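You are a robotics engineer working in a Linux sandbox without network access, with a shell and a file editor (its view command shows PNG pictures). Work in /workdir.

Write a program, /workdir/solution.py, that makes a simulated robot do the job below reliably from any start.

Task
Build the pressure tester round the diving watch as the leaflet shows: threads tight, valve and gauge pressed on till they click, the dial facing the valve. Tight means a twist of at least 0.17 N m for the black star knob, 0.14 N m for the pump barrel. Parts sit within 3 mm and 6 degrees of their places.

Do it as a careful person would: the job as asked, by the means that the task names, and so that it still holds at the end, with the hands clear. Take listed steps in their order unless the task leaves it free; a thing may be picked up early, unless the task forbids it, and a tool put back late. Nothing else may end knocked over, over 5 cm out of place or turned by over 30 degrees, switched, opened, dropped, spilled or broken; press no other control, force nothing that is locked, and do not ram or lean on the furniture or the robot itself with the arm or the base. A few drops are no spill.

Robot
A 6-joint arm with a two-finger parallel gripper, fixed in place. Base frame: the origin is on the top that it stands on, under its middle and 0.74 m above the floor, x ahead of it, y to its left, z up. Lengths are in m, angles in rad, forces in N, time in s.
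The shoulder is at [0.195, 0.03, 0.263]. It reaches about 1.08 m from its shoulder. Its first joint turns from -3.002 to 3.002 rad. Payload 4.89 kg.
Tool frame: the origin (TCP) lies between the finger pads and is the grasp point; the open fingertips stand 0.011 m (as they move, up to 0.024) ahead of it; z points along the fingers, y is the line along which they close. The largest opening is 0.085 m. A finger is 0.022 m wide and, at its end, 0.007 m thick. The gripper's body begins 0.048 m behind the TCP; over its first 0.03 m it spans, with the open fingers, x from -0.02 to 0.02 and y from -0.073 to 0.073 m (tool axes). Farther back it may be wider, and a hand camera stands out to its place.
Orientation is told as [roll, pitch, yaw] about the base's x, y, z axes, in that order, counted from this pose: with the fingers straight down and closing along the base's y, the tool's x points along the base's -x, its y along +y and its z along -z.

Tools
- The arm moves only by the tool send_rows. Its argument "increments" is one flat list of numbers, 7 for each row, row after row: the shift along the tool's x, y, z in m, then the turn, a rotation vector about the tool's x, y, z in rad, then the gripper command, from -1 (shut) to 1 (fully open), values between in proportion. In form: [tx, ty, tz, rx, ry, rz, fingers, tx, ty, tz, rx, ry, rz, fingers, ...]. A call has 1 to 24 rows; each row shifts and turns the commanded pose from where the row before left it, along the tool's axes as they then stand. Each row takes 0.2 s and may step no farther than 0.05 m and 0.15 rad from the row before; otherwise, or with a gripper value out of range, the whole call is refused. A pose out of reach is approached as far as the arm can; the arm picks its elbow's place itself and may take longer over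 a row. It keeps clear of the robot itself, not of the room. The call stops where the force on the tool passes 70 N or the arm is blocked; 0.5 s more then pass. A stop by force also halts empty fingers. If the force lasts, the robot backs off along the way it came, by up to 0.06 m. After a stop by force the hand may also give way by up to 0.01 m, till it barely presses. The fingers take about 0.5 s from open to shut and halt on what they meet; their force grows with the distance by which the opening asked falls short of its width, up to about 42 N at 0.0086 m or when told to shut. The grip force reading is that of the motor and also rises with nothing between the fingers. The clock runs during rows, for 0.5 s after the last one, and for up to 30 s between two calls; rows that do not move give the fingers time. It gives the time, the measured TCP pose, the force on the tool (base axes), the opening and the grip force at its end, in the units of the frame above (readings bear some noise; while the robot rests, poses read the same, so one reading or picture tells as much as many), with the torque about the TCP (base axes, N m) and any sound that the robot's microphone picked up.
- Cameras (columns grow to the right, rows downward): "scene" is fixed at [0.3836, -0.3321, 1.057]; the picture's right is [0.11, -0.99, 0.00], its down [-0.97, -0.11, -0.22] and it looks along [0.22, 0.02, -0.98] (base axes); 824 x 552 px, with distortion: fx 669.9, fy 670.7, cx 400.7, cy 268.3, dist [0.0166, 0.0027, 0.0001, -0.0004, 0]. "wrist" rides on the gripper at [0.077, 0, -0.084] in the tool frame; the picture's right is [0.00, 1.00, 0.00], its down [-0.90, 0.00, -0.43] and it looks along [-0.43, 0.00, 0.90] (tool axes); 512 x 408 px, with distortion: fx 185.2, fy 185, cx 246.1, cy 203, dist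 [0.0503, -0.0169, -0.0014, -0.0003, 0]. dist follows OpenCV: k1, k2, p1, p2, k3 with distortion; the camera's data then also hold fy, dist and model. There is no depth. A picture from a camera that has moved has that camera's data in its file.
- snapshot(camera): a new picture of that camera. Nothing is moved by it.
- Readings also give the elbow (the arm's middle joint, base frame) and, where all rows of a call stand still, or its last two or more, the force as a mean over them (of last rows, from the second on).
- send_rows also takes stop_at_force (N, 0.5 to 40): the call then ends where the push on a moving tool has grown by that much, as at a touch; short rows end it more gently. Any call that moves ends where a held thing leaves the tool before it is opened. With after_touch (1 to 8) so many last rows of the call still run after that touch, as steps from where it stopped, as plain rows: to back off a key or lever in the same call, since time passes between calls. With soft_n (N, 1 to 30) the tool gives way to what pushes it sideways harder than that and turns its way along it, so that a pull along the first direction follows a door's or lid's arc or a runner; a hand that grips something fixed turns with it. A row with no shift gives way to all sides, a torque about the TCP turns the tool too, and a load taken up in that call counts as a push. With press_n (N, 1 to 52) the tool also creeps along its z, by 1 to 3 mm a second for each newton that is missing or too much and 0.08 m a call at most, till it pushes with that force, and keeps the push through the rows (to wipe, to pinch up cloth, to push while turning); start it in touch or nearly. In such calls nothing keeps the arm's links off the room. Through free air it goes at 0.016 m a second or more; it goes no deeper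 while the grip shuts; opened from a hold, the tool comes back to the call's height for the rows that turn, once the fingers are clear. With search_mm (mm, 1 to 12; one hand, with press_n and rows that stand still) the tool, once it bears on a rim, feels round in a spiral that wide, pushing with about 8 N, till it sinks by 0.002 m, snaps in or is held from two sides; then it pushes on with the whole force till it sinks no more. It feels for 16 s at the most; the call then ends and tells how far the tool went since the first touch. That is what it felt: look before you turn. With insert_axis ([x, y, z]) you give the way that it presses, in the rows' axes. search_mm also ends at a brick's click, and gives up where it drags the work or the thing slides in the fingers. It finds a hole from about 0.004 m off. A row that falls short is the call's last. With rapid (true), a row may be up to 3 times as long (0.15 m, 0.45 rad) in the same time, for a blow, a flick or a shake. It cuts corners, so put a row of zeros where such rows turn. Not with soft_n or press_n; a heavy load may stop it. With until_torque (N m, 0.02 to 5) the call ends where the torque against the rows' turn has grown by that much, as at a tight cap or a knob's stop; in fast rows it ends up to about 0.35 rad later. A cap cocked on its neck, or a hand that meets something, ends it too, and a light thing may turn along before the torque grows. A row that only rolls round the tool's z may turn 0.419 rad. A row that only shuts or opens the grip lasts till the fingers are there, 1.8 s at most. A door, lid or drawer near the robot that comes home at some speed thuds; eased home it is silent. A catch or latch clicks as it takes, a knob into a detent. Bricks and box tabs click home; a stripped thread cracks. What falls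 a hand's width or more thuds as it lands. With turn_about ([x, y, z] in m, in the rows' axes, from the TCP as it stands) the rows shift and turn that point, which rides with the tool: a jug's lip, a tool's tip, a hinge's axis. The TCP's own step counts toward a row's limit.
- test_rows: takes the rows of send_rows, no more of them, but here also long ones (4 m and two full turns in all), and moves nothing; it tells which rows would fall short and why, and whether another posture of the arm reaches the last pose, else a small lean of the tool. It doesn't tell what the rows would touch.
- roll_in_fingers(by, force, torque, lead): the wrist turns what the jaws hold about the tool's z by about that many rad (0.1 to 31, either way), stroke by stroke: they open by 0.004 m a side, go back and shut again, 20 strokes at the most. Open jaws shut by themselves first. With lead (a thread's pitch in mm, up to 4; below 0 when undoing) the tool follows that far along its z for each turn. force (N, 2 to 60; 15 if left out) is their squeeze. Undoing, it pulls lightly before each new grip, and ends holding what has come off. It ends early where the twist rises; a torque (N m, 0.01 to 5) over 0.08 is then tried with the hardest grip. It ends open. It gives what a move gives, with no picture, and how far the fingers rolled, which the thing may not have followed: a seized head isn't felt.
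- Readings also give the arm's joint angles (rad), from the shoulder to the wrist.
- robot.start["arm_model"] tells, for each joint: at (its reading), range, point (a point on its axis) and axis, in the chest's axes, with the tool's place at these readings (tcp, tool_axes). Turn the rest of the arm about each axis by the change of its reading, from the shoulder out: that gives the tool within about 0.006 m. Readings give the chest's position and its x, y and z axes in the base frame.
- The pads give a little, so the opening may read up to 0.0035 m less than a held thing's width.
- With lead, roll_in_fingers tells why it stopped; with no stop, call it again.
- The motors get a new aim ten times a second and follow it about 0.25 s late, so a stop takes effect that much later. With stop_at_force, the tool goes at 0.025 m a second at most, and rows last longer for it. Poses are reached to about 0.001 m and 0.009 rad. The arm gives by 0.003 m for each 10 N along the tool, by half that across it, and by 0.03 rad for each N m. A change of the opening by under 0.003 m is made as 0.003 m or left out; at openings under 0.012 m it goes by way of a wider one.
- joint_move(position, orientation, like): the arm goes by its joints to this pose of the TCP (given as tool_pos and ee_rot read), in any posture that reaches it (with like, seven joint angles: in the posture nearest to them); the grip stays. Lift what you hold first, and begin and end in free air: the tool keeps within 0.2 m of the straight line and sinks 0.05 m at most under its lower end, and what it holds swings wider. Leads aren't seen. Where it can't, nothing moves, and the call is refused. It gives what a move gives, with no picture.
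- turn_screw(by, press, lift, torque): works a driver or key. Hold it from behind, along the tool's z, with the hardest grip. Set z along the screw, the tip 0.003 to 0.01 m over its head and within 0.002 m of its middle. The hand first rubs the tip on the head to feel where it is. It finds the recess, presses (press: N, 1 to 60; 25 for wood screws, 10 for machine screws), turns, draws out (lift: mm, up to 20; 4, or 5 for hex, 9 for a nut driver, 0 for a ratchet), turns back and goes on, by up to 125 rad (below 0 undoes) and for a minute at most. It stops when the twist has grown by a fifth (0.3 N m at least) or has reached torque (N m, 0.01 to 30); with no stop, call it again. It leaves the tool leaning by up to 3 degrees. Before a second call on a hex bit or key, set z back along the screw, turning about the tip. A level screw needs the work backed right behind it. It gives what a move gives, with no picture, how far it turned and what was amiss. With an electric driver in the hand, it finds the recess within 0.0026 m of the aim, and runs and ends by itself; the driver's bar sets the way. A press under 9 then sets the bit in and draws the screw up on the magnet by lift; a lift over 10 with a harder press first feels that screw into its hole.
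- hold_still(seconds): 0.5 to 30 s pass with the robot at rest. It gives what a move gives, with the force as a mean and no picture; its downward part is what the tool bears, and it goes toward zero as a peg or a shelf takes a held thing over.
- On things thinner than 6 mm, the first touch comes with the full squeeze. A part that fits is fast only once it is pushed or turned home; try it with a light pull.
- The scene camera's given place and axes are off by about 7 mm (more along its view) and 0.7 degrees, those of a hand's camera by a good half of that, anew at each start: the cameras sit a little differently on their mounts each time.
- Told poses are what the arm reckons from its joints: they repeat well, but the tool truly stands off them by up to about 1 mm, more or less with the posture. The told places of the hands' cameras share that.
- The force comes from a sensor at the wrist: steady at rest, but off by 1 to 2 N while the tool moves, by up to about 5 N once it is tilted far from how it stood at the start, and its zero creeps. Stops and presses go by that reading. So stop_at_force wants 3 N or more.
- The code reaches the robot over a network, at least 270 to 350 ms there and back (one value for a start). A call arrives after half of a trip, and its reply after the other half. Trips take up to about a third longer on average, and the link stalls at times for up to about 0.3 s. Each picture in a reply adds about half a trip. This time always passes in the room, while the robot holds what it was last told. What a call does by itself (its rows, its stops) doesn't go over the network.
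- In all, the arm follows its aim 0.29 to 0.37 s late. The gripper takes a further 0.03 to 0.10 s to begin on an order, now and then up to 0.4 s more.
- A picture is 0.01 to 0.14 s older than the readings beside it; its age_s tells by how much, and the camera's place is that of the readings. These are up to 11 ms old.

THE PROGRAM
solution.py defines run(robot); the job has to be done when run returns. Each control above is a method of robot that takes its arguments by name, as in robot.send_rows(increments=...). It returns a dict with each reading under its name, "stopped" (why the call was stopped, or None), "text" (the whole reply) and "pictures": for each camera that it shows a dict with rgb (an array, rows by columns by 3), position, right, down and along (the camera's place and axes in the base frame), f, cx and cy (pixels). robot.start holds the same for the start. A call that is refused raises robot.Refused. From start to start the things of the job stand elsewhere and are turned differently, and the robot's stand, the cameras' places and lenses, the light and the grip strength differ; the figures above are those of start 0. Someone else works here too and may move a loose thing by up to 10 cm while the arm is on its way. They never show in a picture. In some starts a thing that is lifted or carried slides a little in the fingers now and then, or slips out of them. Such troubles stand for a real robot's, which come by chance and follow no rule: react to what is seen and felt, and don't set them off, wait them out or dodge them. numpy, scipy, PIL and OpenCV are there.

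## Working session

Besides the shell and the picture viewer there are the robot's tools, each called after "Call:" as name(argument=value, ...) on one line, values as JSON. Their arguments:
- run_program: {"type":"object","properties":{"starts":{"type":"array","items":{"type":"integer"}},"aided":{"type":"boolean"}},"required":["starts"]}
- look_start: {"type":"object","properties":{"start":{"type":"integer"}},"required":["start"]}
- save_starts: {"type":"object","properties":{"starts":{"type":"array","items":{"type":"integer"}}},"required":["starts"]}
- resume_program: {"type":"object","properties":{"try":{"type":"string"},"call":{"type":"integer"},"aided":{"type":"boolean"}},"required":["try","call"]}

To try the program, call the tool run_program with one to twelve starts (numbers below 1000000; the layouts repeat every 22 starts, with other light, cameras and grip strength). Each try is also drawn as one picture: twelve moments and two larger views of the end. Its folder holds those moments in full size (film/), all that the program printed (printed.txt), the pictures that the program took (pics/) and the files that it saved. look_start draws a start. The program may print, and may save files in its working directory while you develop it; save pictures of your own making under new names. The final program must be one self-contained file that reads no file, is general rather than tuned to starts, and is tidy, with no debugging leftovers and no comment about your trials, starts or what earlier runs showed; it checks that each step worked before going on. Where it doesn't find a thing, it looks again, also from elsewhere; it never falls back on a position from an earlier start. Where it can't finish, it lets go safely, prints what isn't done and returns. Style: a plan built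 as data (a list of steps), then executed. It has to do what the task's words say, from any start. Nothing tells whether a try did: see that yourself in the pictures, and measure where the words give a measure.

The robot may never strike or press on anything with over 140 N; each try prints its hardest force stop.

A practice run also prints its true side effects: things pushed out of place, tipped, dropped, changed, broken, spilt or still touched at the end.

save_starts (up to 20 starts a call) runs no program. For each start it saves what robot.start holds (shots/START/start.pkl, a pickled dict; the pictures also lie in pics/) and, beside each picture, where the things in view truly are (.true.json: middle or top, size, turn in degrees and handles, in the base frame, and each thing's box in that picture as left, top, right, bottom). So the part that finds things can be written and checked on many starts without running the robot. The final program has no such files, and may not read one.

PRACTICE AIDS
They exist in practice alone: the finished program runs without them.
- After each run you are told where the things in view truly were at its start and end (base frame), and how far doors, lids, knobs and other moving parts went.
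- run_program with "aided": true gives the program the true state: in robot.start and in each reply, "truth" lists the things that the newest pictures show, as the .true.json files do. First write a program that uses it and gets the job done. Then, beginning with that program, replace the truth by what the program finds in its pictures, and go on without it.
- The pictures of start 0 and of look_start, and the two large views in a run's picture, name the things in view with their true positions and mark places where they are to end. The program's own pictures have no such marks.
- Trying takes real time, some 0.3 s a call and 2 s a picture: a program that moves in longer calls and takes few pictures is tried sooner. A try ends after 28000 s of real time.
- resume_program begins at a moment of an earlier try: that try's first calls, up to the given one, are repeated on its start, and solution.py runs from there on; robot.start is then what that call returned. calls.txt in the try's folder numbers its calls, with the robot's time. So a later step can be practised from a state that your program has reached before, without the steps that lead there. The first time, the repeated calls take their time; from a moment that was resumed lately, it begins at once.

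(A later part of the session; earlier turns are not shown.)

```bash
cd /workdir && ./lq 018_start11 200; ./lq 018_start3 200
```

```text
===== 0 find the tester and its parts call 0 t 0.0
SURVEY leaflet 0.65 boards [0.72, 0.77, 0.77, 0.67] mount [-0.5  1.  -0.9] [-0.1 -0.2  0.3]  ring:70/1 stand:86/1 watch:71/1 cylinder:69/1 seal:77/1 lid:62/1 knob:80/1 knob:79/1 knob:78/1 valve:76/1 g
===== 1 set the cylinder on the black ring call 42 t 77.7
located cylinder 0.65 [ 395.  -135.9   48.5] err [1.  0.1 0.5] tilt 0.1 true 0
plan 0.5 lean 7 hold 0 at [ 1.6  0.  83.4] cost 0.00 open 75.2 75.2 tilts [7, 8]
reached 0.51 [-0.4  0.4 -0.7] [ 0.  -0.2  0.2]
in hand [0.2 0.1 0.2] [-0.1  0.2 -0. ] [0.55 0.58]
in hand [0.1 0.1 0.1] [-0.1  0.2 -0. ] [0.4 0.4]
in hand [0.2 0.1 0.2] [-0.1  0.2 -0. ] [0.1  0.11]
inserted 1.6 [0.4 0.6 1.4]
pushed 12 [ 241.8 -449.7  106.8] [2.6 0.2 8.2] 0
inspected 0.14 [0.3 0.5] 0.6 err [1.3 0.2 0.5] tilt 0.6 true 0
===== 2 lower the lid over the rods call 84 t 196.5
located lid 0.66 [ 424.8 -774.6   22.4] err [0.8 0.4 0.4] tilt 7.1 true 7
plan 1.3 lean 0 hold 0 at [ 0.   0.  34.6] cost 0.00 open 40.0 40.0 tilts [7, 0]
reached 0.64 [-0.1 -0.8  0.4] [ 0.1  0.1 -0.4]
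PRINT lower the lid over the rods: the part slipped out of the fingers
SURVEY leaflet 0.59 boards [0.77, 0.73, 0.77, 0.71] mount [-0.8  1.1 -1. ] [ 0.1 -0.1  0.2]  ring:78/1 stand:84/0 watch:71/1 seal:70/0 lid:71/1 knob:79/1 knob:75/2 knob:61/1 valve:76/1 gauge:75/2 barr
located lid 0.65 [ 424.5 -776.5   22.2] err [ 0.5  0.5 -0.8] tilt 8.4 true 8
plan 1.5 lean -7 hold 0 at [-0.  -0.7 34.8] cost 0.09 open 40.0 40.0 tilts [1, 8]
reached 0.64 [ 0.2  0.2 -0.1] [-0.2  0.2 -0. ]
in hand [-0.1  0.1 -0. ] [-0.  -0.1  0. ] [0.61 0.62]
in hand [-0.1  0.1 -0. ] [-0.1 -0.1  0. ] [0.62 0.64]
in hand [-0.1  0.1 -0. ] [-0.  -0.1  0.1] [0.61 0.63]
inserted -1.0 [1.4 1.5 5.4]
pushed 12 [ 238.7 -450.1  135.9] [-0.6  2.5 11.2] 0
inspected 0.67 [ 0.5 -0.3] 0.3 err [ 0.6  0.2 -0.3] tilt 0.3 true 0
===== 3 press the valve on call 180 t 410.4
located valve 0.7 [ 338.1 -804.7   16.1] err [0.1 0.3 1.1] tilt 87.1 true 87
plan 0.2 None
plan 0.1 None
plan 0.1 None
plan 0.1 None
plan 0.3 lean 82 hold 0 at [21.9  0.  22.2] cost 0.36 open 29.6 29.6 tilts [15, 7]
reached 0.7 [ 0.4 -0.3 -0.4] [-0.5 -0.2  0.2]
in hand [-2.   0.3  2.6] [-0.5  0.2 -0.4] [0.52 0.64]
in hand [-2.   0.3  2.6] [-0.5  0.2 -0.4] [0.7  0.72]
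located valve 0.78 [  36.4 -517.2    8.1] err [ 0.4 -0.2  1.1] tilt 86.8 true 87
plan 0.4 lean 60 hold 0 at [19.1  0.  30.4] cost 0.30 open 29.6 29.6 tilts [27, 60]
reached 0.76 [-0.1  0.3  1.3] [ 0.1  0.  -0.1]
in hand [-1.4  0.1  0.5] [-0.1  0.2  0.1] [0.3  0.39]
in hand [-1.3  0.1  0.6] [-0.1  0.2  0.1] [0.33 0.34]
in hand [3.  0.1 0.6] [  0.  -10.8   0.3] [0.41 0.5 ]
inserted 0.2 [-0.3 -1.5  0.2]
pushed 12 [ 197.6 -467.2  141.2] [-0.4 -0.8  7.2] 0
pushed 20 [ 197.6 -467.1  140.8] [-3.5 -2.1 13.3] 0
pushed 28 [ 197.5 -467.2  140.3] [-0.5  0.3 17.5] 0
pushed 36 [ 197.6 -466.7  138.3] [-2.9 -0.5 21.3] 0
pushed 44 [ 198.  -465.8  135.1] [-0.5  0.2 21.9] 0
pushed 50 [ 198.8 -465.2  130.6] [-2.3  1.5 22. ] 0
inspected 0.66 [ 0.5 -0.6] 0.3 err [ 0.4 -0.  -0.4] tilt 0.1 true 0
inspected 0.68 [ 0.3 -1.1] 0.3 err [ 1.1 -0.2 -0.9] tilt 0.4 true 0
inspected 0.68 [ 0.2 -0.9] 0.3 err [ 1.1 -0.1 -0.7] tilt 0.5 true 0
PRINT no click
===== 4 press the gauge on, its dial facing the valve call 303 t 664.7
located gauge 0.67 [ 216.  -736.2   17.7] err [ 1.  -0.2 -0.3] tilt 90.7 true 90
plan 0.1 None
plan 0.1 None
plan 0.1 None
plan 0.1 None
plan 0.3 None
plan 0.3 None
plan 0.3 None
plan 0.1 None
plan 0.1 None
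plan 0.1 None
plan 0.3 None
plan 0.3 None
plan 0.3 None
plan 0.1 None
plan 0.1 None
plan 0.1 None
PRINT press the gauge on, its dial facing the valve: no grip on the pressure gauge was found
located gauge 0.69 [ 216.1 -736.3   17.9] err [ 1.1 -0.3 -0.1] tilt 90.6 true 90
plan 0.1 None
plan 0.1 None
plan 0.1 None
plan 0.1 None
plan 0.3 lean 98 hold 0 at [ 0.  21.4 41.1] cost 0.36 open 65.8 65.8 tilts [7, 8]
reached 0.65 [ 1.3 -0.4 -0.5] [-0.1 -0.2  0. ]
in hand [-1.2  0.2  1.8] [-0.4 -1.5 -0.1] [0.63 0.69]
in hand [-1.2  0.2  1.8] [-0.4 -1.5 -0.1] [0.75 0.75]
located gauge 0.76 [  32.9 -520.1    9.8] err [ 0.9 -0.1 -0.2] tilt 90.8 true 90
plan 0.1 None
plan 0.1 None
plan 0.1 None
plan 0.1 None
plan 0.1 lean -105 hold 0 at [ 0.  16.5 39.5] cost 0.04 open 65.8 65.8 tilts [14, 15]
reached 0.72 [-0.5  0.5  0. ] [ 0.3 -0.1  0.1]
in hand [-0.  0. -0.] [-0.  -0.1 -0. ] [0.6  0.62]
in hand [ 0.  0. -0.] [-0.  -0.1 -0. ] [0.61 0.63]
located gauge 0.78 [  34.2 -519.9   10.1] err [1.2 0.1 0.1] tilt 90.8 true 90
plan 0.1 None
plan 0.1 None
plan 0.1 None
plan 0.1 None
plan 0.1 lean -105 hold 0 at [ 0.  16.5 39.5] cost 0.04 open 65.8 65.8 tilts [14, 15]
reached 0.76 [ 0.1 -0.4 -0. ] [-0.1  0.1 -0. ]
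in hand [-0.1  0.1 -0.1] [-0.  -0.1  0. ] [0.59 0.62]
in hand [-0.1  0.1 -0.1] [-0.1 -0.1  0.1] [0.59 0.62]
located gauge 0.77 [  34.1 -519.9   10.1] err [1.1 0.1 0.1] tilt 90.9 true 90
plan 0.1 None
plan 0.1 None
plan 0.1 None
plan 0.1 None
plan 0.2 lean 105 hold 0 at [ 0.  16.5 39.5] cost 0.04 open 65.8 65.8 tilts [14, 15]
reached 0.79 [ 0.1 -0.3 -0.1] [-0.  -0.   0.2]
in hand [0.1 0.2 0.1] [-0.1  0.1 -0.1] [0.75 0.77]
in hand [0.  0.2 0.1] [-0.1  0.  -0.1] [0.67 0.68]
PRINT press the gauge on, its dial facing the valve: no grip on the pressure gauge was found
located gauge 0.77 [  33.5 -520.1    9.9] err [ 0.5 -0.1 -0.1] tilt 90.8 true 90
plan 0.1 None
plan 0.1 None
plan 0.1 None
plan 0.1 None
plan 0.2 lean -105 hold 0 at [ 0.  16.5 39.5] cost 0.04 open 65.8 65.8 tilts [14, 15]
reached 0.72 [ 0.5  0.2 -0.1] [-0.2  0.2 -0. ]
in hand [-0.7  0.1 -0.5] [-0.3 -0.8  0. ] [0.53 0.61]
in hand [-0.6  0.1 -0.5] [-0.3 -0.8  0. ] [0.61 0.62]
located gauge 0.77 [  33.7 -519.8   10.1] err [0.7 0.2 0.1] tilt 91.0 true 90
plan 0.1 None
plan 0.1 None
plan 0.1 None
plan 0.1 None
plan 0.2 lean -105 hold 0 at [ 0.  16.5 39.5] cost 0.04 open 65.8 65.8 tilts [14, 15]
reached 0.75 [-0.1  0.6  0.2] [-0.1  0.5 -0.1]
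in hand [-0.   0.  -0.5] [-0.3 -1.3  0.2] [0.56 0.61]
in hand [-0.   0.1 -0.5] [-0.4 -1.3  0.2] [0.61 0.62]
located gauge 0.77 [  33.7 -520.1   10. ] err [ 0.7 -0.1  0. ] tilt 90.9 true 90
plan 0.1 None
plan 0.1 None
plan 0.1 None
plan 0.1 None
plan 0.2 lean -105 hold 0 at [ 0.  16.5 39.5] cost 0.04 open 65.8 65.8 tilts [14, 15]
reached 0.73 [ 0.4 -0.  -0. ] [-0.1  0.2 -0.3]
in hand [-0.5 -0.  -0.6] [-0.3 -0.8  0.2] [0.54 0.61]
in hand [-0.5 -0.  -0.6] [-0.3 -0.8  0.3] [0.63 0.63]
located gauge 0.77 [  34.2 -519.9    9.9] err [ 0.2  0.1 -0.1] tilt 90.6 true 90
plan 0.1 None
plan 0.1 None
plan 0.1 None
plan 0.1 None
plan 0.2 lean -105 hold 0 at [ 0.  16.5 39.5] cost 0.04 open 65.8 65.8 tilts [14, 15]
reached 0.75 [0.2 0.1 0.3] [ 0.2  0.2 -0.2]
in hand [-0.3 -0.  -0.6] [-0.4 -0.8  0.3] [0.54 0.61]
in hand [-0.3 -0.  -0.6] [-0.5 -0.8  0.3] [0.62 0.62]
PRINT press the gauge on, its dial facing the valve: no grip on the pressure gauge was found
located gauge 0.78 [  34.4 -519.5   10. ] err [ 0.4  0.5 -0. ] tilt 90.9 true 90
plan 0.1 None
plan 0.1 None
plan 0.1 None
plan 0.1 None
plan 0.2 lean -105 hold 0 at [ 0.  16.5 39.5] cost 0.04 open 65.8 65.8 tilts [14, 15]
reached 0.74 [0.  0.3 0.1] [-0.1 -0.   0.3]
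in hand [-0.2  0.1 -0.8] [-0.2 -0.4 -0. ] [0.57 0.62]
in hand [-0.2  0.1 -0.8] [-0.2 -0.4  0. ] [0.61 0.61]
located gauge 0.78 [  33.7 -519.9   10. ] err [0.7 0.1 0. ] tilt 91.0 true 90
plan 0.1 None
plan 0.1 None
plan 0.1 None
plan 0.1 None
plan 0.2 lean -105 hold 0 at [ 0.  16.5 39.5] cost 0.04 open 65.8 65.8 tilts [14, 15]
reached 0.72 [ 0.3 -0.   0.1] [ 0.2  0.  -0.1]
in hand [-0.1  0.1 -0.1] [-0.1 -0.1  0.1] [0.59 0.62]
in hand [-0.1  0.1 -0.1] [-0.1 -0.1  0.1] [0.58 0.61]
located gauge 0.77 [  33.3 -520.1   10. ] err [ 1.3 -0.1 -0. ] tilt 90.8 true 90
plan 0.1 None
plan 0.1 None
plan 0.1 None
plan 0.1 None
plan 0.2 lean -105 hold 0 at [ 0.  16.5 39.5] cost 0.04 open 65.8 65.8 tilts [14, 15]
reached 0.74 [-0.  -0.2 -0.8] [ 0.  -0.2  0.1]
in hand [0. 0. 0.] [-0.  0.  0.] [0.63 0.64]
in hand [0.1 0.  0. ] [-0.  0.  0.] [0.62 0.63]
located gauge 0.77 [  34.1 -520.    10. ] err [ 1.1 -0.   0. ] tilt 91.0 true 90
plan 0.1 None
plan 0.1 None
plan 0.1 None
plan 0.1 None
plan 0.1 lean -105 hold 0 at [ 0.  16.5 39.5] cost 0.04 open 65.8 65.8 tilts [14, 15]
reached 0.75 [ 0.1 -0.4  0.3] [0.  0.  0.1]
in hand [-0.2  0.1 -0.7] [-0.3 -0.7  0.1] [0.56 0.62]
in hand [-0.2  0.1 -0.7] [-0.3 -0.7  0.1] [0.62 0.62]
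PRINT press the gauge on, its dial facing the valve: no grip on the pressure gauge was found
located gauge 0.77 [  33.3 -520.2   10. ] err [ 0.3 -0.2 -0. ] tilt 90.9 true 90
plan 0.1 None
plan 0.1 None
plan 0.1 None
plan 0.1 None
plan 0.1 lean -105 hold 0 at [ 0.  16.5 39.5] cost 0.04 open 65.8 65.8 tilts [14, 15]
reached 0.75 [ 0.1  0.3 -0.2] [ 0.2 -0.  -0. ]
in hand [-0.1  0.1 -0.1] [-0.  -0.1  0. ] [0.6  0.62]
in hand [-0.1  0.1 -0.1] [-0.1 -0.1  0.1] [0.6  0.62]
located gauge 0.78 [  33.9 -519.5   10. ] err [0.9 0.5 0. ] tilt 91.1 true 90
plan 0.1 None
plan 0.1 None
plan 0.1 None
plan 0.1 None
plan 0.2 lean -105 hold 0 at [ 0.  16.5 39.5] cost 0.04 open 65.8 65.8 tilts [14, 15]
reached 0.71 [0.  0.  0.6] [-0.2  0.1 -0.1]
in hand [-0.4  0.  -0.9] [-0.4 -1.1  0.1] [0.5  0.61]
in hand [-0.4  0.1 -0.9] [-0.4 -1.1  0.1] [0.61 0.62]
located gauge 0.78 [  34.4 -520.5   10.2] err [ 0.4 -0.5  0.2] tilt 90.9 true 90
plan 0.1 None
plan 0.1 None
plan 0.1 None
plan 0.1 None
plan 0.1 lean -105 hold 0 at [ 0.  16.5 39.5] cost 0.04 open 65.8 65.8 tilts [14, 15]
reached 0.73 [-0.2  0.2  0.6] [ 0.1 -0.1  0.2]
in hand [ 0.1 -0.  -0.8] [-0.5 -1.  -0.1] [0.55 0.62]
in hand [ 0.1 -0.  -0.8] [-0.5 -1.  -0.1] [0.62 0.64]
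located gauge 0.76 [  33.8 -520.6    9.9] err [ 0.8  0.4 -0.1] tilt 90.8 true 90
plan 0.1 None
plan 0.1 None
plan 0.1 None
plan 0.1 None
plan 0.2 lean -105 hold 0 at [ 0.  16.5 39.5] cost 0.04 open 65.8 65.8 tilts [14, 15]
reached 0.75 [ 0.6 -0.  -0.3] [ 0.   0.1 -0. ]
in hand [-0.5  0.  -0.3] [-0.2 -0.7  0.2] [0.57 0.62]
in hand [-0.5  0.  -0.3] [-0.2 -0.7  0.2] [0.62 0.63]
PRINT press the gauge on, its dial facing the valve: no grip on the pressure gauge was found
Traceback (most recent call last):
  File "solution.py", line 2267, in run
    job.carry_out(step)
    ~~~~~~~~~~~~~^^^^^^
  File "solution.py", line 1949, in carry_out
    raise trouble
  File "solution.py", line 1945, in carry_out
    return getattr(self, step.action)(step)
           ~~~~~~~~~~~~~~~~~~~~~~~~~~^^^^^^
  File "solution.py", line 2064, in press_on
    tool = self.insert(step)
  File "solution.py", line 2231, in g
    log('>', name); r = f(self, *a, **k); after(self, r, *a); return r
                        ~^^^^^^^^^^^^^^^
  File "solution.py", line 1985, in insert
    hand.fetch(thing, self.seat_on_base(step) @ short @ (SPINS[:1] if step.kind.folds == 1 else SPINS), is_screwed)
    ~~~~~~~~~~^^^^^^^^^^^^^^^^^^^^^^^^^^^^^^^^^^^^^^^^^^^^^^^^^^^^^^^^^^^^^^^^^^^^^^^^^^^^^^^^^^^^^^^^^^^^^^^^^^^^^
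  File "solution.py", line 1677, in fetch
    raise Trouble(f"no grip on the {kind.name} was found")
<run_path>.Trouble: no grip on the pressure gauge was found

===== 0 find the tester and its parts call 0 t 0.0
SURVEY leaflet 0.54 boards [0.68, 0.74, 0.63, 0.67] mount [ 1.1 -4.4  5.5] [-0.1  0.5  0.1]  ring:78/2 stand:71/2 watch:66/2 cylinder:58/2 seal:81/2 lid:67/2 knob:79/1 knob:78/1 knob:72/2 valve:73/3 g
===== 1 set the cylinder on the black ring call 43 t 75.7
located cylinder 0.59 [ 440.4 -439.1   46.4] err [ 1.4 -0.1  0.4] tilt 14.3 true 14
plan 0.5 lean -7 hold 0 at [-1.6  0.  83.4] cost 0.00 open 75.2 75.2 tilts [7, 8]
reached 0.5 [-0.2  0.3 -0.1] [-0.2 -0.2  0.3]
in hand [ 0.1 -0.1  0.1] [ 0.2 -0.1 -0. ] [0.35 0.38]
in hand [ 0.2 -0.1  0.2] [ 0.1 -0.1 -0. ] [0.39 0.4 ]
in hand [ 0.1 -0.1  0.1] [ 0.1  0.1 -0. ] [0.09 0.13]
inserted 0.9 [ 0.  -0.1  0.5]
pushed 12 [ 245.5 -558.5  106.6] [-0.6  1.1  7.3] 0
inspected 0.21 [0.8 0. ] 0.7 err [ 1.2 -1.9  0. ] tilt 0.7 true 0
===== 2 lower the lid over the rods call 85 t 190.3
located lid 0.63 [ 117.6 -729.7   16.6] err [ 1.6 -0.7 -0.4] tilt 0.1 true 0
plan 1.2 lean 0 hold 0 at [ 0.   0.  34.6] cost 0.00 open 40.0 40.0 tilts [0, 0]
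reached 0.67 [0.1 0.4 0.2] [0.1 0.1 0.2]
in hand [-0.1  0.  -0. ] [ 0.  -0.1 -0. ] [0.55 0.57]
in hand [-0.1  0.  -0. ] [ 0.  -0.1 -0.1] [0.53 0.55]
in hand [-0.1  0.  -0. ] [ 0.1 -0.1 -0.1] [0.53 0.55]
inserted -0.4 [0.7 0.8 1.9]
pushed 12 [ 246.4 -558.7  136. ] [0.1 2.8 8.6] 0
inspected 0.67 [ 0.5 -0.2] 0.2 err [ 0.7 -0.8 -0.2] tilt 0.1 true 0
===== 3 press the valve on call 128 t 274.0
located valve 0.73 [ 414.9 -918.7    7.4] err [ 1.9 -0.7  0.4] tilt 86.3 true 87
plan 0.2 lean 60 hold 0 at [20.4  0.  24.2] cost 0.44 open 20.6 20.6 tilts [26, 60]
  SHIFTED red bleed valve 93 tilt 87 -> 87 z 0.007
PRINT press the valve on: the red bleed valve has been moved
SURVEY leaflet 0.64 boards [0.67, 0.78, 0.61, 0.78] mount [ 1.3 -3.6  5.5] [-0.1  0.4  0.1]  ring:69/1 stand:76/1 watch:53/2 seal:80/1 knob:74/2 knob:73/2 knob:65/2 valve:63/2 gauge:62/2 barrel:76/2 p
located valve 0.61 [ 509.3 -913.7    8.3] err [1.3 0.3 1.3] tilt 88.0 true 87
plan 0.2 None
plan 0.1 None
plan 0.1 None
plan 0.1 None
plan 0.1 lean 112 hold 0 at [23.7  0.  16. ] cost 0.77 open 29.6 29.6 tilts [29, 23]
reached 0.66 [0.4 0.9 0.9] [-0.1 -0.3 -0.5]
in hand [-0.  0. -0.] [-0. -0. -0.] [0.56 0.58]
PRINT press the valve on: the part slipped out of the fingers
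  SHIFTED red bleed valve 17 tilt 87 -> 87 z 0.007
SURVEY leaflet 0.51 boards [0.69, 0.74, 0.52, 0.63] mount [ 0.5 -4.2  5. ] [0.  0.5 0. ]  ring:73/1 stand:73/1 watch:60/1 seal:77/1 knob:72/2 knob:66/1 knob:64/2 valve:71/2 gauge:61/2 barrel:71/2 plun
located valve 0.61 [ 144.4 -583.6    6.7] err [ 1.4 -1.6 -0.3] tilt 87.9 true 87
plan 0.2 None
plan 0.2 None
plan 0.2 None
plan 0.2 None
plan 0.2 lean 98 hold 0 at [21.9  0.  16.4] cost 0.36 open 29.6 29.6 tilts [10, 8]
reached 0.46 [-0.3  0.6  0.1] [-0.2  0.1 -0.1]
in hand [-1.5 -0.6  1. ] [0.8 1.3 0.5] [0.57 0.68]
in hand [-1.5 -0.6  1. ] [0.9 1.4 0.5] [0.68 0.7 ]
located valve 0.61 [  54.2 -561.5    6.4] err [ 1.2 -1.5 -0.6] tilt 89.5 true 87
plan 0.1 None
plan 0.1 None
plan 0.1 None
plan 0.1 None
plan 0.2 lean 98 hold 0 at [21.9  0.  16.4] cost 0.36 open 29.6 29.6 tilts [8, 8]
reached 0.66 [-0.2  1.1 -0.5] [ 0.2 -0.1  0.3]
in hand [-2.7 -0.7  1.6] [1.  2.2 0.7] [0.5  0.67]
in hand [-2.7 -0.7  1.6] [1.  2.2 0.7] [0.67 0.69]
located valve 0.61 [  53.6 -559.7    6.7] err [ 1.6 -0.7 -0.3] tilt 87.6 true 86
plan 0.1 None
plan 0.1 None
plan 0.2 None
plan 0.1 None
plan 0.2 lean 98 hold 0 at [21.9  0.  16.4] cost 0.36 open 29.6 29.6 tilts [10, 8]
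reached 0.61 [ 0.5 -0.2  0.2] [-0.1  0.   0. ]
in hand [-3.5 -0.6  1.3] [0.8 2.5 0.6] [0.46 0.69]
in hand [-3.5 -0.6  1.3] [0.8 2.5 0.6] [0.66 0.67]
located valve 0.62 [  54.1 -563.5    6.4] err [ 1.1 -1.5 -0.6] tilt 87.3 true 85
plan 0.1 None
plan 0.1 None
plan 0.1 None
plan 0.1 None
plan 0.2 lean 98 hold 0 at [21.9  0.  16.4] cost 0.36 open 29.6 29.6 tilts [10, 8]
reached 0.65 [0.2 0.1 0.5] [ 0.2 -0.1 -0.4]
in hand [-2.2 -0.6  0.9] [0.8 0.2 0.5] [0.41 0.67]
in hand [-2.2 -0.6  0.9] [0.8 0.2 0.5] [0.65 0.65]
PRINT press the valve on: no grip on the red bleed valve was found
located valve 0.6 [  53.8 -559.5    6.9] err [ 0.8 -0.5 -0.1] tilt 88.4 true 86
plan 0.2 None
plan 0.1 None
plan 0.1 None
plan 0.1 None
plan 0.2 lean 98 hold 0 at [21.9  0.  16.4] cost 0.36 open 29.6 29.6 tilts [9, 8]
reached 0.6 [ 0.   0.1 -0.3] [-0.1 -0.2 -0.1]
in hand [-1.8 -0.6  1.8] [0.8 0.5 0.6] [0.57 0.68]
in hand [-1.8 -0.6  1.8] [0.8 0.5 0.7] [0.67 0.68]
located valve 0.6 [  53.6 -562.7    6.6] err [ 1.6 -0.7 -0.4] tilt 88.7 true 86
plan 0.1 None
plan 0.1 None
plan 0.1 None
plan 0.1 None
plan 0.2 lean 98 hold 0 at [21.9  0.  16.4] cost 0.36 open 29.6 29.6 tilts [9, 8]
reached 0.71 [ 0.  -0.7 -0.3] [ 0.  -0.3 -0.3]
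in hand [-2.2 -0.3  1.2] [0.4 1.2 0.1] [0.53 0.63]
in hand [-2.2 -0.3  1.2] [0.4 1.2 0.1] [0.63 0.63]
located valve 0.61 [  53.9 -562.     6.8] err [ 1.9 -1.  -0.2] tilt 88.4 true 87
plan 0.1 None
plan 0.1 None
plan 0.1 None
plan 0.1 None
plan 0.2 lean 98 hold 0 at [21.9  0.  16.4] cost 0.36 open 29.6 29.6 tilts [9, 8]
reached 0.6 [-0.3 -0.4  0.1] [-0.2  0.5 -0.1]
in hand [-1.7 -0.5  1.1] [0.7 0.4 0.4] [0.54 0.66]
in hand [-1.7 -0.5  1.1] [0.7 0.4 0.4] [0.65 0.65]
located valve 0.61 [  54.2 -561.8    6.8] err [ 1.2 -0.8 -0.2] tilt 92.2 true 90
plan 0.1 None
plan 0.1 None
plan 0.2 None
plan 0.1 None
plan 0.2 lean 98 hold 0 at [21.9  0.  16.4] cost 0.36 open 29.6 29.6 tilts [5, 8]
reached 0.66 [ 0.9  0.3 -0.6] [ 0.3 -0.  -0.2]
in hand [-3.7 -0.6  1.7] [0.8 2.1 0.5] [0.43 0.66]
in hand [-3.7 -0.6  1.7] [0.8 2.1 0.5] [0.67 0.68]
PRINT press the valve on: no grip on the red bleed valve was found
located valve 0.6 [  53.9 -561.9    6.7] err [ 0.9 -0.9 -0.3] tilt 89.3 true 87
plan 0.1 None
plan 0.1 None
plan 0.1 None
plan 0.1 None
plan 0.2 lean 98 hold 0 at [21.9  0.  16.4] cost 0.36 open 29.6 29.6 tilts [8, 8]
reached 0.61 [ 0.3 -0.1  0.2] [-0.  -0.   0.3]
in hand [-2.6 -0.2  0.9] [0.4 1.4 0. ] [0.46 0.63]
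in hand [-2.6 -0.3  0.9] [0.4 1.4 0. ] [0.63 0.65]
located valve 0.65 [  54.  -561.9    6.6] err [ 1.  -0.9 -0.4] tilt 88.6 true 87
plan 0.1 None
plan 0.2 None
plan 0.1 None
plan 0.1 None
plan 0.2 lean 98 hold 0 at [21.9  0.  16.4] cost 0.36 open 29.6 29.6 tilts [9, 8]
reached 0.63 [-0.   0.6 -0.4] [-0.2  0.1  0.2]
in hand [-1.7 -0.3  0.8] [0.5 1.  0. ] [0.54 0.63]
in hand [-1.7 -0.3  0.8] [0.5 1.  0. ] [0.63 0.64]
located valve 0.61 [  53.9 -562.2    6.9] err [ 0.9 -1.2 -0.1] tilt 91.9 true 90
plan 0.1 None
plan 0.1 None
plan 0.1 None
plan 0.1 None
plan 0.3 lean 98 hold 0 at [21.9  0.  16.4] cost 0.36 open 29.6 29.6 tilts [6, 8]
reached 0.6 [ 0.  -0.4 -0.2] [-0.   0.1 -0.1]
in hand [-2.5 -0.2  1. ] [ 0.4  0.9 -0. ] [0.44 0.61]
in hand [-2.5 -0.2  1. ] [ 0.4  0.9 -0. ] [0.62 0.65]
located valve 0.62 [  53.8 -562.4    6.7] err [ 0.8 -1.4 -0.3] tilt 88.1 true 87
plan 0.1 None
plan 0.1 None
plan 0.1 None
plan 0.1 None
plan 0.2 lean 98 hold 0 at [21.9  0.  16.4] cost 0.36 open 29.6 29.6 tilts [9, 8]
reached 0.63 [ 0.  -0.1  0.4] [0.  0.3 0.1]
in hand [-1.9 -0.5  1. ] [0.7 0.  0.4] [0.48 0.66]
in hand [-1.9 -0.5  1. ] [0.7 0.  0.5] [0.65 0.65]
PRINT press the valve on: no grip on the red bleed valve was found
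Traceback (most recent call last):
  File "solution.py", line 2267, in run
    job.carry_out(step)
    ~~~~~~~~~~~~~^^^^^^
  File "solution.py", line 1949, in carry_out
    raise trouble
  File "solution.py", line 1945, in carry_out
    return getattr(self, step.action)(step)
           ~~~~~~~~~~~~~~~~~~~~~~~~~~^^^^^^
  File "solution.py", line 2064, in press_on
    tool = self.insert(step)
  File "solution.py", line 2231, in g
    log('>', name); r = f(self, *a, **k); after(self, r, *a); return r
                        ~^^^^^^^^^^^^^^^
  File "solution.py", line 1985, in insert
    hand.fetch(thing, self.seat_on_base(step) @ short @ (SPINS[:1] if step.kind.folds == 1 else SPINS), is_screwed)
    ~~~~~~~~~~^^^^^^^^^^^^^^^^^^^^^^^^^^^^^^^^^^^^^^^^^^^^^^^^^^^^^^^^^^^^^^^^^^^^^^^^^^^^^^^^^^^^^^^^^^^^^^^^^^^^^
  File "solution.py", line 1677, in fetch
    raise Trouble(f"no grip on the {kind.name} was found")
<run_path>.Trouble: no grip on the red bleed valve was found
```

```bash
cd /workdir && awk '/===== 10/{f=1} f' runs/018_start14/log.txt | head -100 | cut -c1-190
```

```text
===== 10 tighten knob 3 call 744 t 1566.2
745 send 1  t1567 [ 217.3 -487.7  190.6] F [0.3 0.7 0.2] T [-0.11, 0.06, -0.04] o 31.7 0.0  
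746 send 24  t1573 [ 217.2 -487.7  186.3] F [0.2 0.5 0.1] T [-0.09, 0.05, -0.02] o 31.7 0.0  
747 send 20  t1578 [ 217.3 -488.   182. ] F [0.4 0.6 0.4] T [-0.11, 0.06, -0.01] o 31.7 0.0  
748 send 3  t1580 [ 217.7 -486.9  163.8] F [0.3 0.9 0.5] T [-0.16, 0.07, 0.0] o 31.7 0.1  
749 send 2  t1581 [ 217.3 -488.   163.6] F [0.3 1.2 0.6] T [-0.19, 0.07, 0.0] o 31.7 0.1  
750 send 2  t1583 [ 217.4 -487.1  162.9] F [0.5 0.8 0.3] T [-0.14, 0.09, -0.01] o 31.7 0.0  
751 send 2  t1584 [ 217.4 -487.2  163. ] F [0.4 1.  0.2] T [-0.16, 0.08, 0.0] o 31.7 0.1  
752 snap 176
> sight
host seen 0.41 [0. 0. 0.] [-0.2  0.2  0. ] [ 239.8 -447.8] -90.6
753 send 3 {'stop_at_force': 5} t1586 [ 217.1 -488.3  144.2] F [0.3 0.9 0.7] T [-0.14, 0.06, -0.01] o 31.7 0.1  
> tighten
> stroke
754 send 2  t1588 [ 217.6 -487.4  143. ] F [0.5 0.6 0.5] T [-0.11, 0.09, -0.02] o 31.7 0.0  
755 send 1  t1589 [ 217.1 -487.1  142.8] F [0.7 1.  0.5] T [-0.16, 0.11, 0.0] o 31.7 0.0  
756 send 2  t1591 [ 217.6 -487.6  143.7] F [0.5 0.9 0.3] T [-0.15, 0.08, -0.01] o 31.7 0.1  
757 send 4 {'until_torque': 0.13999999999999999} t1593 [ 217.4 -487.6  143.7] F [0.2 1.7 2.9] T [-0.14, 0.06, 0.01] o 24.8 47.2  
stroke 0.2 False
> stroke
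758 send 2  t1594 [ 217.4 -487.6  142.8] F [0.2 0.7 0.1] T [-0.13, 0.05, -0.01] o 31.2 0.1  
759 send 1  t1596 [ 217.4 -487.6  142.8] F [0.4 0.9 0.6] T [-0.15, 0.07, -0.01] o 31.2 0.2  
760 send 2  t1597 [ 217.2 -488.2  143.3] F [0.4 1.2 0.5] T [-0.2, 0.08, -0.02] o 31.2 0.0  
761 send 2  t1598 [ 217.4 -487.   143.2] F [0.4 0.7 0.2] T [-0.13, 0.07, -0.02] o 31.2 0.1  
762 send 2  t1600 [ 217.1 -488.3  143.5] F [0.5 1.1 0.5] T [-0.18, 0.09, -0.01] o 31.2 0.0  
763 send 4 {'until_torque': 0.13999999999999999} t1602 [ 216.8 -488.   143.5] F [0.2 1.  0.3] T [-0.11, 0.1, 0.0] o 24.3 47.6  
stroke 0.2 False
> stroke
764 send 2  t1604 [ 216.8 -488.   143.5] F [0.4 0.9 0.4] T [-0.16, 0.07, -0.02] o 32.0 0.0  
765 send 1  t1605 [ 216.9 -487.9  143.3] F [0.1 0.6 0.6] T [-0.12, 0.05, -0.01] o 32.0 0.1  
766 send 4 {'until_torque': 0.13999999999999999} t1607 [ 216.8 -487.9  143.4] F [-0.6  2.3  4.4] T [-0.17, 0.09, 0.01] o 24.0 46.3  
stroke 0.2 False
> stroke
767 send 2  t1608 [ 217.8 -487.2  143.6] F [0.5 0.9 0.6] T [-0.16, 0.1, -0.02] o 31.7 0.0  
768 send 1  t1610 [ 217.6 -487.3  143.5] F [0.6 0.6 0.6] T [-0.12, 0.1, -0.02] o 31.7 0.1  
769 send 2  t1611 [ 217.3 -488.2  143.4] F [0.5 0.7 0.7] T [-0.13, 0.08, -0.02] o 31.7 0.1  
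770 send 2  t1613 [ 217.2 -487.1  143.3] F [0.7 0.7 0.8] T [-0.13, 0.13, -0.02] o 31.7 0.1  
771 send 2  t1614 [ 217.2 -487.6  143.4] F [0.7 1.  0.1] T [-0.16, 0.12, -0.01] o 31.7 0.1  
772 send 4 {'until_torque': 0.13999999999999999} t1616 [ 216.8 -487.5  143.6] F [-0.2  1.8  3.2] T [-0.14, 0.1, 0.01] o 24.8 46.4  
stroke 0.2 False
> stroke
773 send 2  t1618 [ 217.8 -487.8  143.1] F [0.5 0.7 0.5] T [-0.13, 0.09, -0.01] o 31.2 0.1  
774 send 1  t1619 [ 217.7 -487.8  142.9] F [0.4 0.9 0.5] T [-0.15, 0.09, -0.01] o 31.2 0.1  
775 send 2  t1621 [ 216.8 -487.5  143.6] F [0.5 0.8 0.4] T [-0.14, 0.09, -0.02] o 31.2 0.2  
776 send 2  t1622 [ 216.9 -487.5  143.6] F [0.5 0.7 0.3] T [-0.13, 0.1, -0.02] o 31.2 0.0  
777 send 2  t1623 [ 218.  -488.   142.8] F [0.5 0.8 0.6] T [-0.14, 0.1, -0.01] o 31.2 0.1  
778 send 4 {'until_torque': 0.13999999999999999} t1626 [ 216.8 -487.8  142.8] F [-1.8  2.3  1.5] T [-0.02, 0.36, 0.02] o 24.0 47.3  
stroke 0.2 False
> stroke
779 send 2  t1627 [ 218.7 -488.5  142.8] F [0.4 0.7 0.4] T [-0.13, 0.09, -0.02] o 31.7 0.2  
780 send 1  t1628 [ 218.5 -488.4  142.8] F [0.3 0.9 0.5] T [-0.16, 0.06, -0.02] o 31.7 0.1  
781 send 2  t1630 [ 216.9 -487.6  142.8] F [0.6 1.2 0.8] T [-0.19, 0.1, -0.01] o 31.7 0.1  
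782 send 2  t1631 [ 217.4 -486.9  143.4] F [0.4 0.6 0.7] T [-0.11, 0.09, -0.01] o 31.7 0.1  
783 send 2  t1632 [ 217.5 -487.9  143.3] F [0.5 0.8 0.7] T [-0.14, 0.11, -0.01] o 31.7 0.1  
784 send 4 {'until_torque': 0.13999999999999999} t1634 [ 216.7 -487.6  143.6] F [-2.5  2.9  3.2] T [0.0, 0.3, 0.02] o 24.3 46.8  
stroke 0.2 False
> stroke
785 send 2  t1636 [ 217.7 -488.   143.6] F [0.2 0.7 0.2] T [-0.13, 0.06, -0.02] o 32.0 0.1  
786 send 1  t1638 [ 217.6 -488.1  143.6] F [0.4 0.7 0.7] T [-0.13, 0.08, -0.01] o 32.0 0.0  
787 send 2  t1639 [ 217.2 -487.1  142.6] F [0.8 0.4 0.7] T [-0.09, 0.13, -0.01] o 32.0 0.1  
788 send 2  t1640 [ 217.  -488.1  143.5] F [0.3 0.6 0.4] T [-0.11, 0.07, -0.01] o 32.0 0.0  
789 send 2  t1642 [ 217.2 -486.9  143.3] F [0.8 0.7 0.5] T [-0.12, 0.14, -0.02] o 32.0 0.1  
790 send 4 {'until_torque': 0.13999999999999999} t1644 [ 217.1 -487.   143.4] F [-2.9  3.3  3.5] T [-0.17, 0.09, 0.0] o 24.3 46.9  
stroke 0.2 False
> stroke
791 send 2  t1646 [ 217.  -486.9  143.3] F [0.4 0.9 0.6] T [-0.16, 0.09, -0.02] o 31.2 0.0  
792 send 1  t1647 [ 216.9 -487.6  143.7] F [0.8 0.6 0.5] T [-0.11, 0.13, -0.02] o 31.2 0.1  
793 send 2  t1649 [ 217.7 -487.7  142.8] F [0.4 0.7 0.4] T [-0.13, 0.07, -0.02] o 31.2 0.0  
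794 send 2  t1650 [ 217.6 -487.8  142.9] F [0.8 0.9 0.3] T [-0.16, 0.13, -0.01] o 31.2 0.1  
795 send 2  t1652 [ 216.6 -487.5  143.8] F [0.8 0.7 0.3] T [-0.12, 0.13, -0.02] o 31.2 0.1  
796 send 4 {'until_torque': 0.13999999999999999} t1654 [ 216.6 -487.6  143.9] F [0.6 1.5 3. ] T [-0.15, 0.09, 0.02] o 24.0 47.1  
stroke 0.2 False
> stroke
797 send 2  t1656 [ 217.3 -487.9  141.9] F [0.4 1.  0.5] T [-0.16, 0.07, -0.02] o 31.7 0.1  
798 send 1  t1657 [ 217.1 -487.9  142. ] F [0.4 0.8 0.6] T [-0.14, 0.08, 0.0] o 31.7 0.0  
799 send 2  t1658 [ 217.3 -487.8  143. ] F [0.6 1.1 0.5] T [-0.18, 0.11, -0.01] o 31.7 0.1  
800 send 4 {'until_torque': 0.13999999999999999} t1660 [ 216.6 -487.7  142.9] F [-3.3  2.8  1.3] T [-0.19, 0.06, 0.0] o 24.3 47.6  
stroke 0.2 False
> stroke
801 send 2  t1663 [ 217.9 -487.1  143.3] F [0.5 0.9 0.2] T [-0.15, 0.1, -0.02] o 32.0 0.0  
802 send 1  t1664 [ 217.9 -487.1  143.3] F [0.5 0.7 0.4] T [-0.14, 0.09, -0.01] o 32.0 0.1  
803 send 2  t1665 [ 216.6 -487.5  142.8] F [0.5 1.2 0.3] T [-0.21, 0.09, -0.01] o 32.0 0.1  
804 send 2  t1667 [ 217.9 -487.9  142.7] F [0.5 1.2 0.2] T [-0.19, 0.09, -0.01] o 32.0 0.0  
805 send 2  t1668 [ 217.  -487.7  143.6] F [0.6 1.1 0.1] T [-0.19, 0.1, -0.01] o 32.0 0.0  
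806 send 4 {'until_torque': 0.13999999999999999} t1670 [ 216.6 -487.5  143.7] F [-3.   3.3  3.4] T [-0.13, 0.1, 0.01] o 24.3 38.0  
stroke 0.2 False
> stroke
807 send 2  t1672 [ 216.6 -487.5  143.7] F [0.5 0.9 0.2] T [-0.15, 0.09, -0.02] o 31.2 0.1  
808 send 1  t1674 [ 217.5 -487.8  143.2] F [0.5 0.9 0.4] T [-0.16, 0.09, -0.02] o 31.2 0.0  
809 send 4 {'until_torque': 0.13999999999999999} t1676 [ 216.2 -487.6  143.2] F [-3.2  2.7  0.7] T [-0.23, 0.06, 0.03] o 24.0 47.1  
stroke 0.2 False
> stroke
810 send 2  t1678 [ 217.6 -487.1  142.9] F [ 0.1  1.  -0.1] T [-0.15, 0.04, -0.02] o 31.7 0.2  
811 send 1  t1679 [ 217.7 -487.4  142.9] F [0.3 0.9 0.3] T [-0.15, 0.07, -0.01] o 31.7 0.1  
812 send 2  t1680 [ 217.7 -487.2  142.8] F [0.8 0.9 0.4] T [-0.15, 0.14, -0.01] o 31.7 0.0  
813 send 2  t1682 [ 216.3 -487.9  143. ] F [0.5 0.8 0.3] T [-0.14, 0.1, -0.01] o 31.7 0.0  
814 send 2  t1683 [ 217.8 -487.4  143.1] F [0.  0.9 0.2] T [-0.16, 0.02, -0.01] o 31.7 0.1  
815 send 4 {'until_torque': 0.13999999999999999} t1685 [ 216.6 -487.   142.8] F [-2.8  2.5  0.7] T [-0.19, 0.07, 0.01] o 24.3 47.6  
stroke 0.2 False
> stroke
```

```bash
cd /workdir && awk '/===== 3/{f=1} /===== 5/{f=0} f' runs/018_start17/log.txt | grep -vE '^[0-9]+ snap|^> |^[0-9]+ send [0-9]+  t.* o [0-9.]+ [0-9.]+  $' | cut -c1-230; grep -h -o "{'[a-z ]*':[^}]*}$" runs/018*/log.txt | cut -c1-60 | sort | uniq -c | sort -rn | head; ls runs/018_start17; head -5 runs/018_start17/calls.txt
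```

```text
===== 3 press the valve on call 129 t 293.9
located valve 0.76 [722.2 -89.5   7.6] err [ 0.2 -0.5  0.6] tilt 86.1 true 87
plan 0.2 lean -60 hold 0 at [-23.1   0.   25.7] cost 0.83 open 29.6 29.6 tilts [30, 60]
144 send 3 {'stop_at_force': 5} t330 [736.4 -92.5  33.2] F [ 1.2  1.4 -0.5] T [-0.2, 0.21, 0.09] o 29.6 0.0  
145 send 7 {'stop_at_force': 3} t332 [734.3 -91.5  30.2] F [ 0.9  1.4 -0.5] T [-0.22, 0.2, 0.1] o 29.6 0.4 stopped in row 7: the force on the tool chang 
reached 0.73 [-0.1  0.3 -0.4] [-0.1 -0.3  0.1]
in hand [-0.  0. -0.] [-0. -0.  0.] [0.66 0.65]
in hand [-0.7  0.1  2.5] [-0.3 -2.6  0. ] [0.36 0.42]
host seen 0.45 [-0.4  0.1 -0.1] [-0.  -0.3 -0. ] [ 487.7 -149.8] -45.0
154 send 3 {'stop_at_force': 10} t351 [ 450.9 -186.3  151.1] F [-0.1  0.7  0. ] T [-0.1, 0.07, -0.02] o 13.6 38.0  
in hand [-0.7  0.1  2.5] [-0.3 -2.6  0. ] [0.56 0.57]
host seen 0.47 [-0.3  0.3  0.1] [-0.2 -0.2 -0. ] [ 487.8 -149.6] -45.1
157 send 1 {'stop_at_force': 10} t354 [ 451.2 -184.9  149.9] F [-0.3  1.2 -0.9] T [-0.07, -0.03, -0.1] o 13.6 37.7  
161 send 13 {'stop_at_force': 5} t361 [ 451.1 -185.6  148.7] F [-0.1  0.8 -0.2] T [-0.02, -0.04, -0.06] o 13.6 37.8 stopped in row 5: the force on the tool chang 
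162 send 3 {'press_n': 10, 'search_mm': 3} t368 [ 451.6 -182.6  143. ] F [-0.3  1.1  0.5] T [0.0, -0.07, -0.1] o 13.9 38.2 stopped in row 3: it sank and bears again, or {'the tool went since the first touch': [0.0006, 0.0032, -0.0
163 send 3 {'stop_at_force': 3} t370 [ 451.6 -182.6  143. ] F [-0.2  1.2 -0.1] T [-0.02, -0.07, -0.12] o 13.9 38.3 stopped in row 3: the force on the tool chang 
inserted 2.5 [0.2 0.  1. ]
pushed 12 [ 452.1 -183.3  143.1] [-3.3 -0.3  8.6] 0
pushed 20 [ 451.8 -183.4  142.9] [-0.6  0.5 13.6] 0
166 send 2  t374 [ 452.2 -182.9  138.9] F [-1.  -0.8  7.5] T [0.14, -0.17, -0.04] o 13.6 38.1  {'heard': 'snap'}
pushed 28 [ 452.6 -183.5  139.1] [-0.6 -2.   8.6] 0
pushed 36 [ 453.3 -183.6  136.9] [-3.  -2.7 20.9] 0
pushed 44 [ 453.6 -183.3  133.3] [-1.8 -2.5 21.4] 0
pushed 50 [ 453.7 -183.4  131.5] [-4.5 -3.1 33.6] 0
inspected 0.72 [ 0.7 -1.1] 1.7 err [-0.  -0.6 -0.9] tilt 1.6 true 1
187 send 2 {'stop_at_force': 5} t416 [ 468.6 -166.9  165.6] F [-0.5 -0.2  0.3] T [0.05, -0.06, 0.01] o 0.0 37.4  
188 send 16 {'stop_at_force': 5} t419 [ 468.5 -167.1  161.9] F [-0.4  0.5  0.7] T [-0.07, -0.04, 0.01] o 0.0 38.0 stopped in row 8: the force on the tool chang 
189 send 6 {'press_n': 40} t421 [ 468.7 -168.4  161.8] F [-7.9  3.8 40.1] T [0.08, 0.12, 0.01] o 0.0 40.6  
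inspected 0.71 [ 0.6 -0.8] 0.5 err [ 0.5 -0.8 -0.6] tilt 0.3 true 0
206 send 2 {'stop_at_force': 5} t456 [ 469.  -167.4  166.4] F [0.1 0.2 0.5] T [-0.03, 0.04, 0.0] o 0.0 34.8  
207 send 17 {'stop_at_force': 5} t458 [ 469.4 -167.6  162.2] F [ 0.3 -0.1  0.9] T [0.04, 0.05, 0.01] o 0.0 34.3 stopped in row 8: the force on the tool chang 
208 send 6 {'press_n': 52} t461 [ 469.5 -168.4  161.7] F [-9.7  5.8 51. ] T [0.2, 0.21, 0.01] o 0.0 41.2  
inspected 0.71 [ 0.4 -1. ] 0.9 err [ 0.6 -0.1 -0.8] tilt 0.7 true 0
PRINT no click
===== 4 press the gauge on, its dial facing the valve call 217 t 477.0
located gauge 0.74 [ 754.5 -397.9   14.6] err [ 0.5 -0.9 -0.4] tilt 79.5 true 79
plan 0.4 lean -38 hold 0 at [ 0.  15.1 53.8] cost 0.18 open 65.8 65.8 tilts [42, 38]
231 send 3 {'stop_at_force': 5} t509 [ 754.1 -379.4   35.8] F [ 0.2 -1.5 -0.4] T [0.1, -0.05, 0.02] o 66.4 0.0  
232 send 4 {'stop_at_force': 3} t511 [ 753.7 -380.7   32.5] F [ 0.2 -1.9 -0.3] T [0.16, -0.04, 0.01] o 66.4 0.0  
reached 0.73 [-0.6 -0.1  0.3] [ 0.3 -0.3  0.1]
in hand [0.1 0.  0.1] [-0.   0.2  0. ] [0.81 0.81]
in hand [0.6 0.5 0.3] [ 2.9  0.9 -2.3] [0.35 0.57]
host seen 0.49 [-0.3 -0.  -0.7] [ 0.1 -0.2 -0. ] [ 488.  -149.6] -45.3
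242 send 2 {'stop_at_force': 10} t534 [ 497.3 -138.8  194. ] F [ 1.3 -1.  -0.9] T [0.06, 0.12, -0.14] o 49.9 49.6  
in hand [0.6 0.5 0.3] [ 2.9  0.9 -2.3] [0.59 0.6 ]
host seen 0.46 [-0.2 -0.1 -0.6] [ 0.1 -0.1  0. ] [ 488.2 -149.5] -45.4
245 send 1 {'stop_at_force': 10} t538 [ 497.7 -139.8  191.2] F [ 0.6 -0.9 -1. ] T [0.05, 0.04, -0.09] o 49.6 50.1  
249 send 14 {'stop_at_force': 5} t546 [ 498.6 -138.7  182.5] F [ 0.9 -1.   0. ] T [0.06, 0.1, -0.12] o 49.6 49.5 stopped in row 13: the force on the tool chan 
inserted 2.0 [ 0.5 -0.7  1. ]
pushed 12 [ 498.6 -139.4  182.1] [0.1 0.  8.5] 0
pushed 20 [ 498.3 -139.9  181.6] [-1.9 -0.1 14.2] 0
252 send 2  t550 [ 498.2 -140.6  180.6] F [ 0.1  0.7 19.6] T [-0.55, 0.07, -0.15] o 49.6 49.3  {'heard': 'snap'}
pushed 28 [ 498.6 -141.   180.6] [-0.3  1.  20.6] 0
pushed 36 [ 498.3 -140.3  180.4] [-3.2  4.3 28.9] 0
pushed 44 [ 498.  -140.1  179.1] [-1.2  2.9 35.9] 0
pushed 50 [ 497.9 -140.3  176.4] [ 2.1  3.4 36.1] 0
inspected 0.63 [1.3 1. ] 3.1 err [-0.4 -1.2  1.2] tilt 2.8 true 0
273 send 2 {'stop_at_force': 5} t590 [ 486.6 -148.7  225. ] F [-0.1  0.  -0.1] T [0.02, 0.0, -0.01] o 0.0 39.7  
274 send 17 {'stop_at_force': 5} t593 [ 486.6 -149.1  219.1] F [-0.7  0.3  0.4] T [0.0, -0.04, 0.0] o 0.0 40.9 stopped in row 11: the force on the tool chan 
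275 send 6 {'press_n': 40} t595 [ 486.9 -149.5  218.8] F [-6.8  8.  40.6] T [0.14, 0.08, 0.01] o 0.0 40.9  
inspected 0.67 [ 0.8 -0.2] 1.2 err [-0.9 -1.1 -0. ] tilt 1.0 true 0
292 send 3 {'stop_at_force': 5} t632 [ 487.5 -150.   223.5] F [-0.1 -0.3  0. ] T [0.04, -0.01, 0.0] o 0.0 36.7  
293 send 16 {'stop_at_force': 5} t635 [ 487.8 -150.1  219.1] F [ 0.  -0.3  0.3] T [0.08, 0.04, 0.0] o 0.0 40.7 stopped in row 9: the force on the tool chang 
294 send 6 {'press_n': 52} t638 [ 488.2 -150.3  218.7] F [-9.6  5.5 50.5] T [0.13, 0.31, 0.01] o 0.0 40.4  
inspected 0.68 [ 0.6 -0. ] 1.2 err [-0.6 -1.   0.1] tilt 0.9 true 0
PRINT no click
      3 {'heard': 'snap'}
      2 {'heard': 'thud'}
      1 {'the tool went since the first touch': [0.0006, 0.0032, -0.
      1 {'the tool went since the first touch': [0.0003, -0.0018, -0
      1 {'the tool went since the first touch': [-0.0004, 0.0013, 0.
calls.txt
film
film.png
job_0.pkl
job_1.pkl
job_2.pkl
job_3.pkl
job_4.pkl
job_5.pkl
job_6.pkl
job_7.pkl
job_99.pkl
log.txt
pics
printed.txt
shots.pkl
solution.py
1 0.2 s snapshot
2 4.3 s send_rows
3 4.7 s snapshot
4 9.6 s send_rows
5 10.0 s snapshot
```

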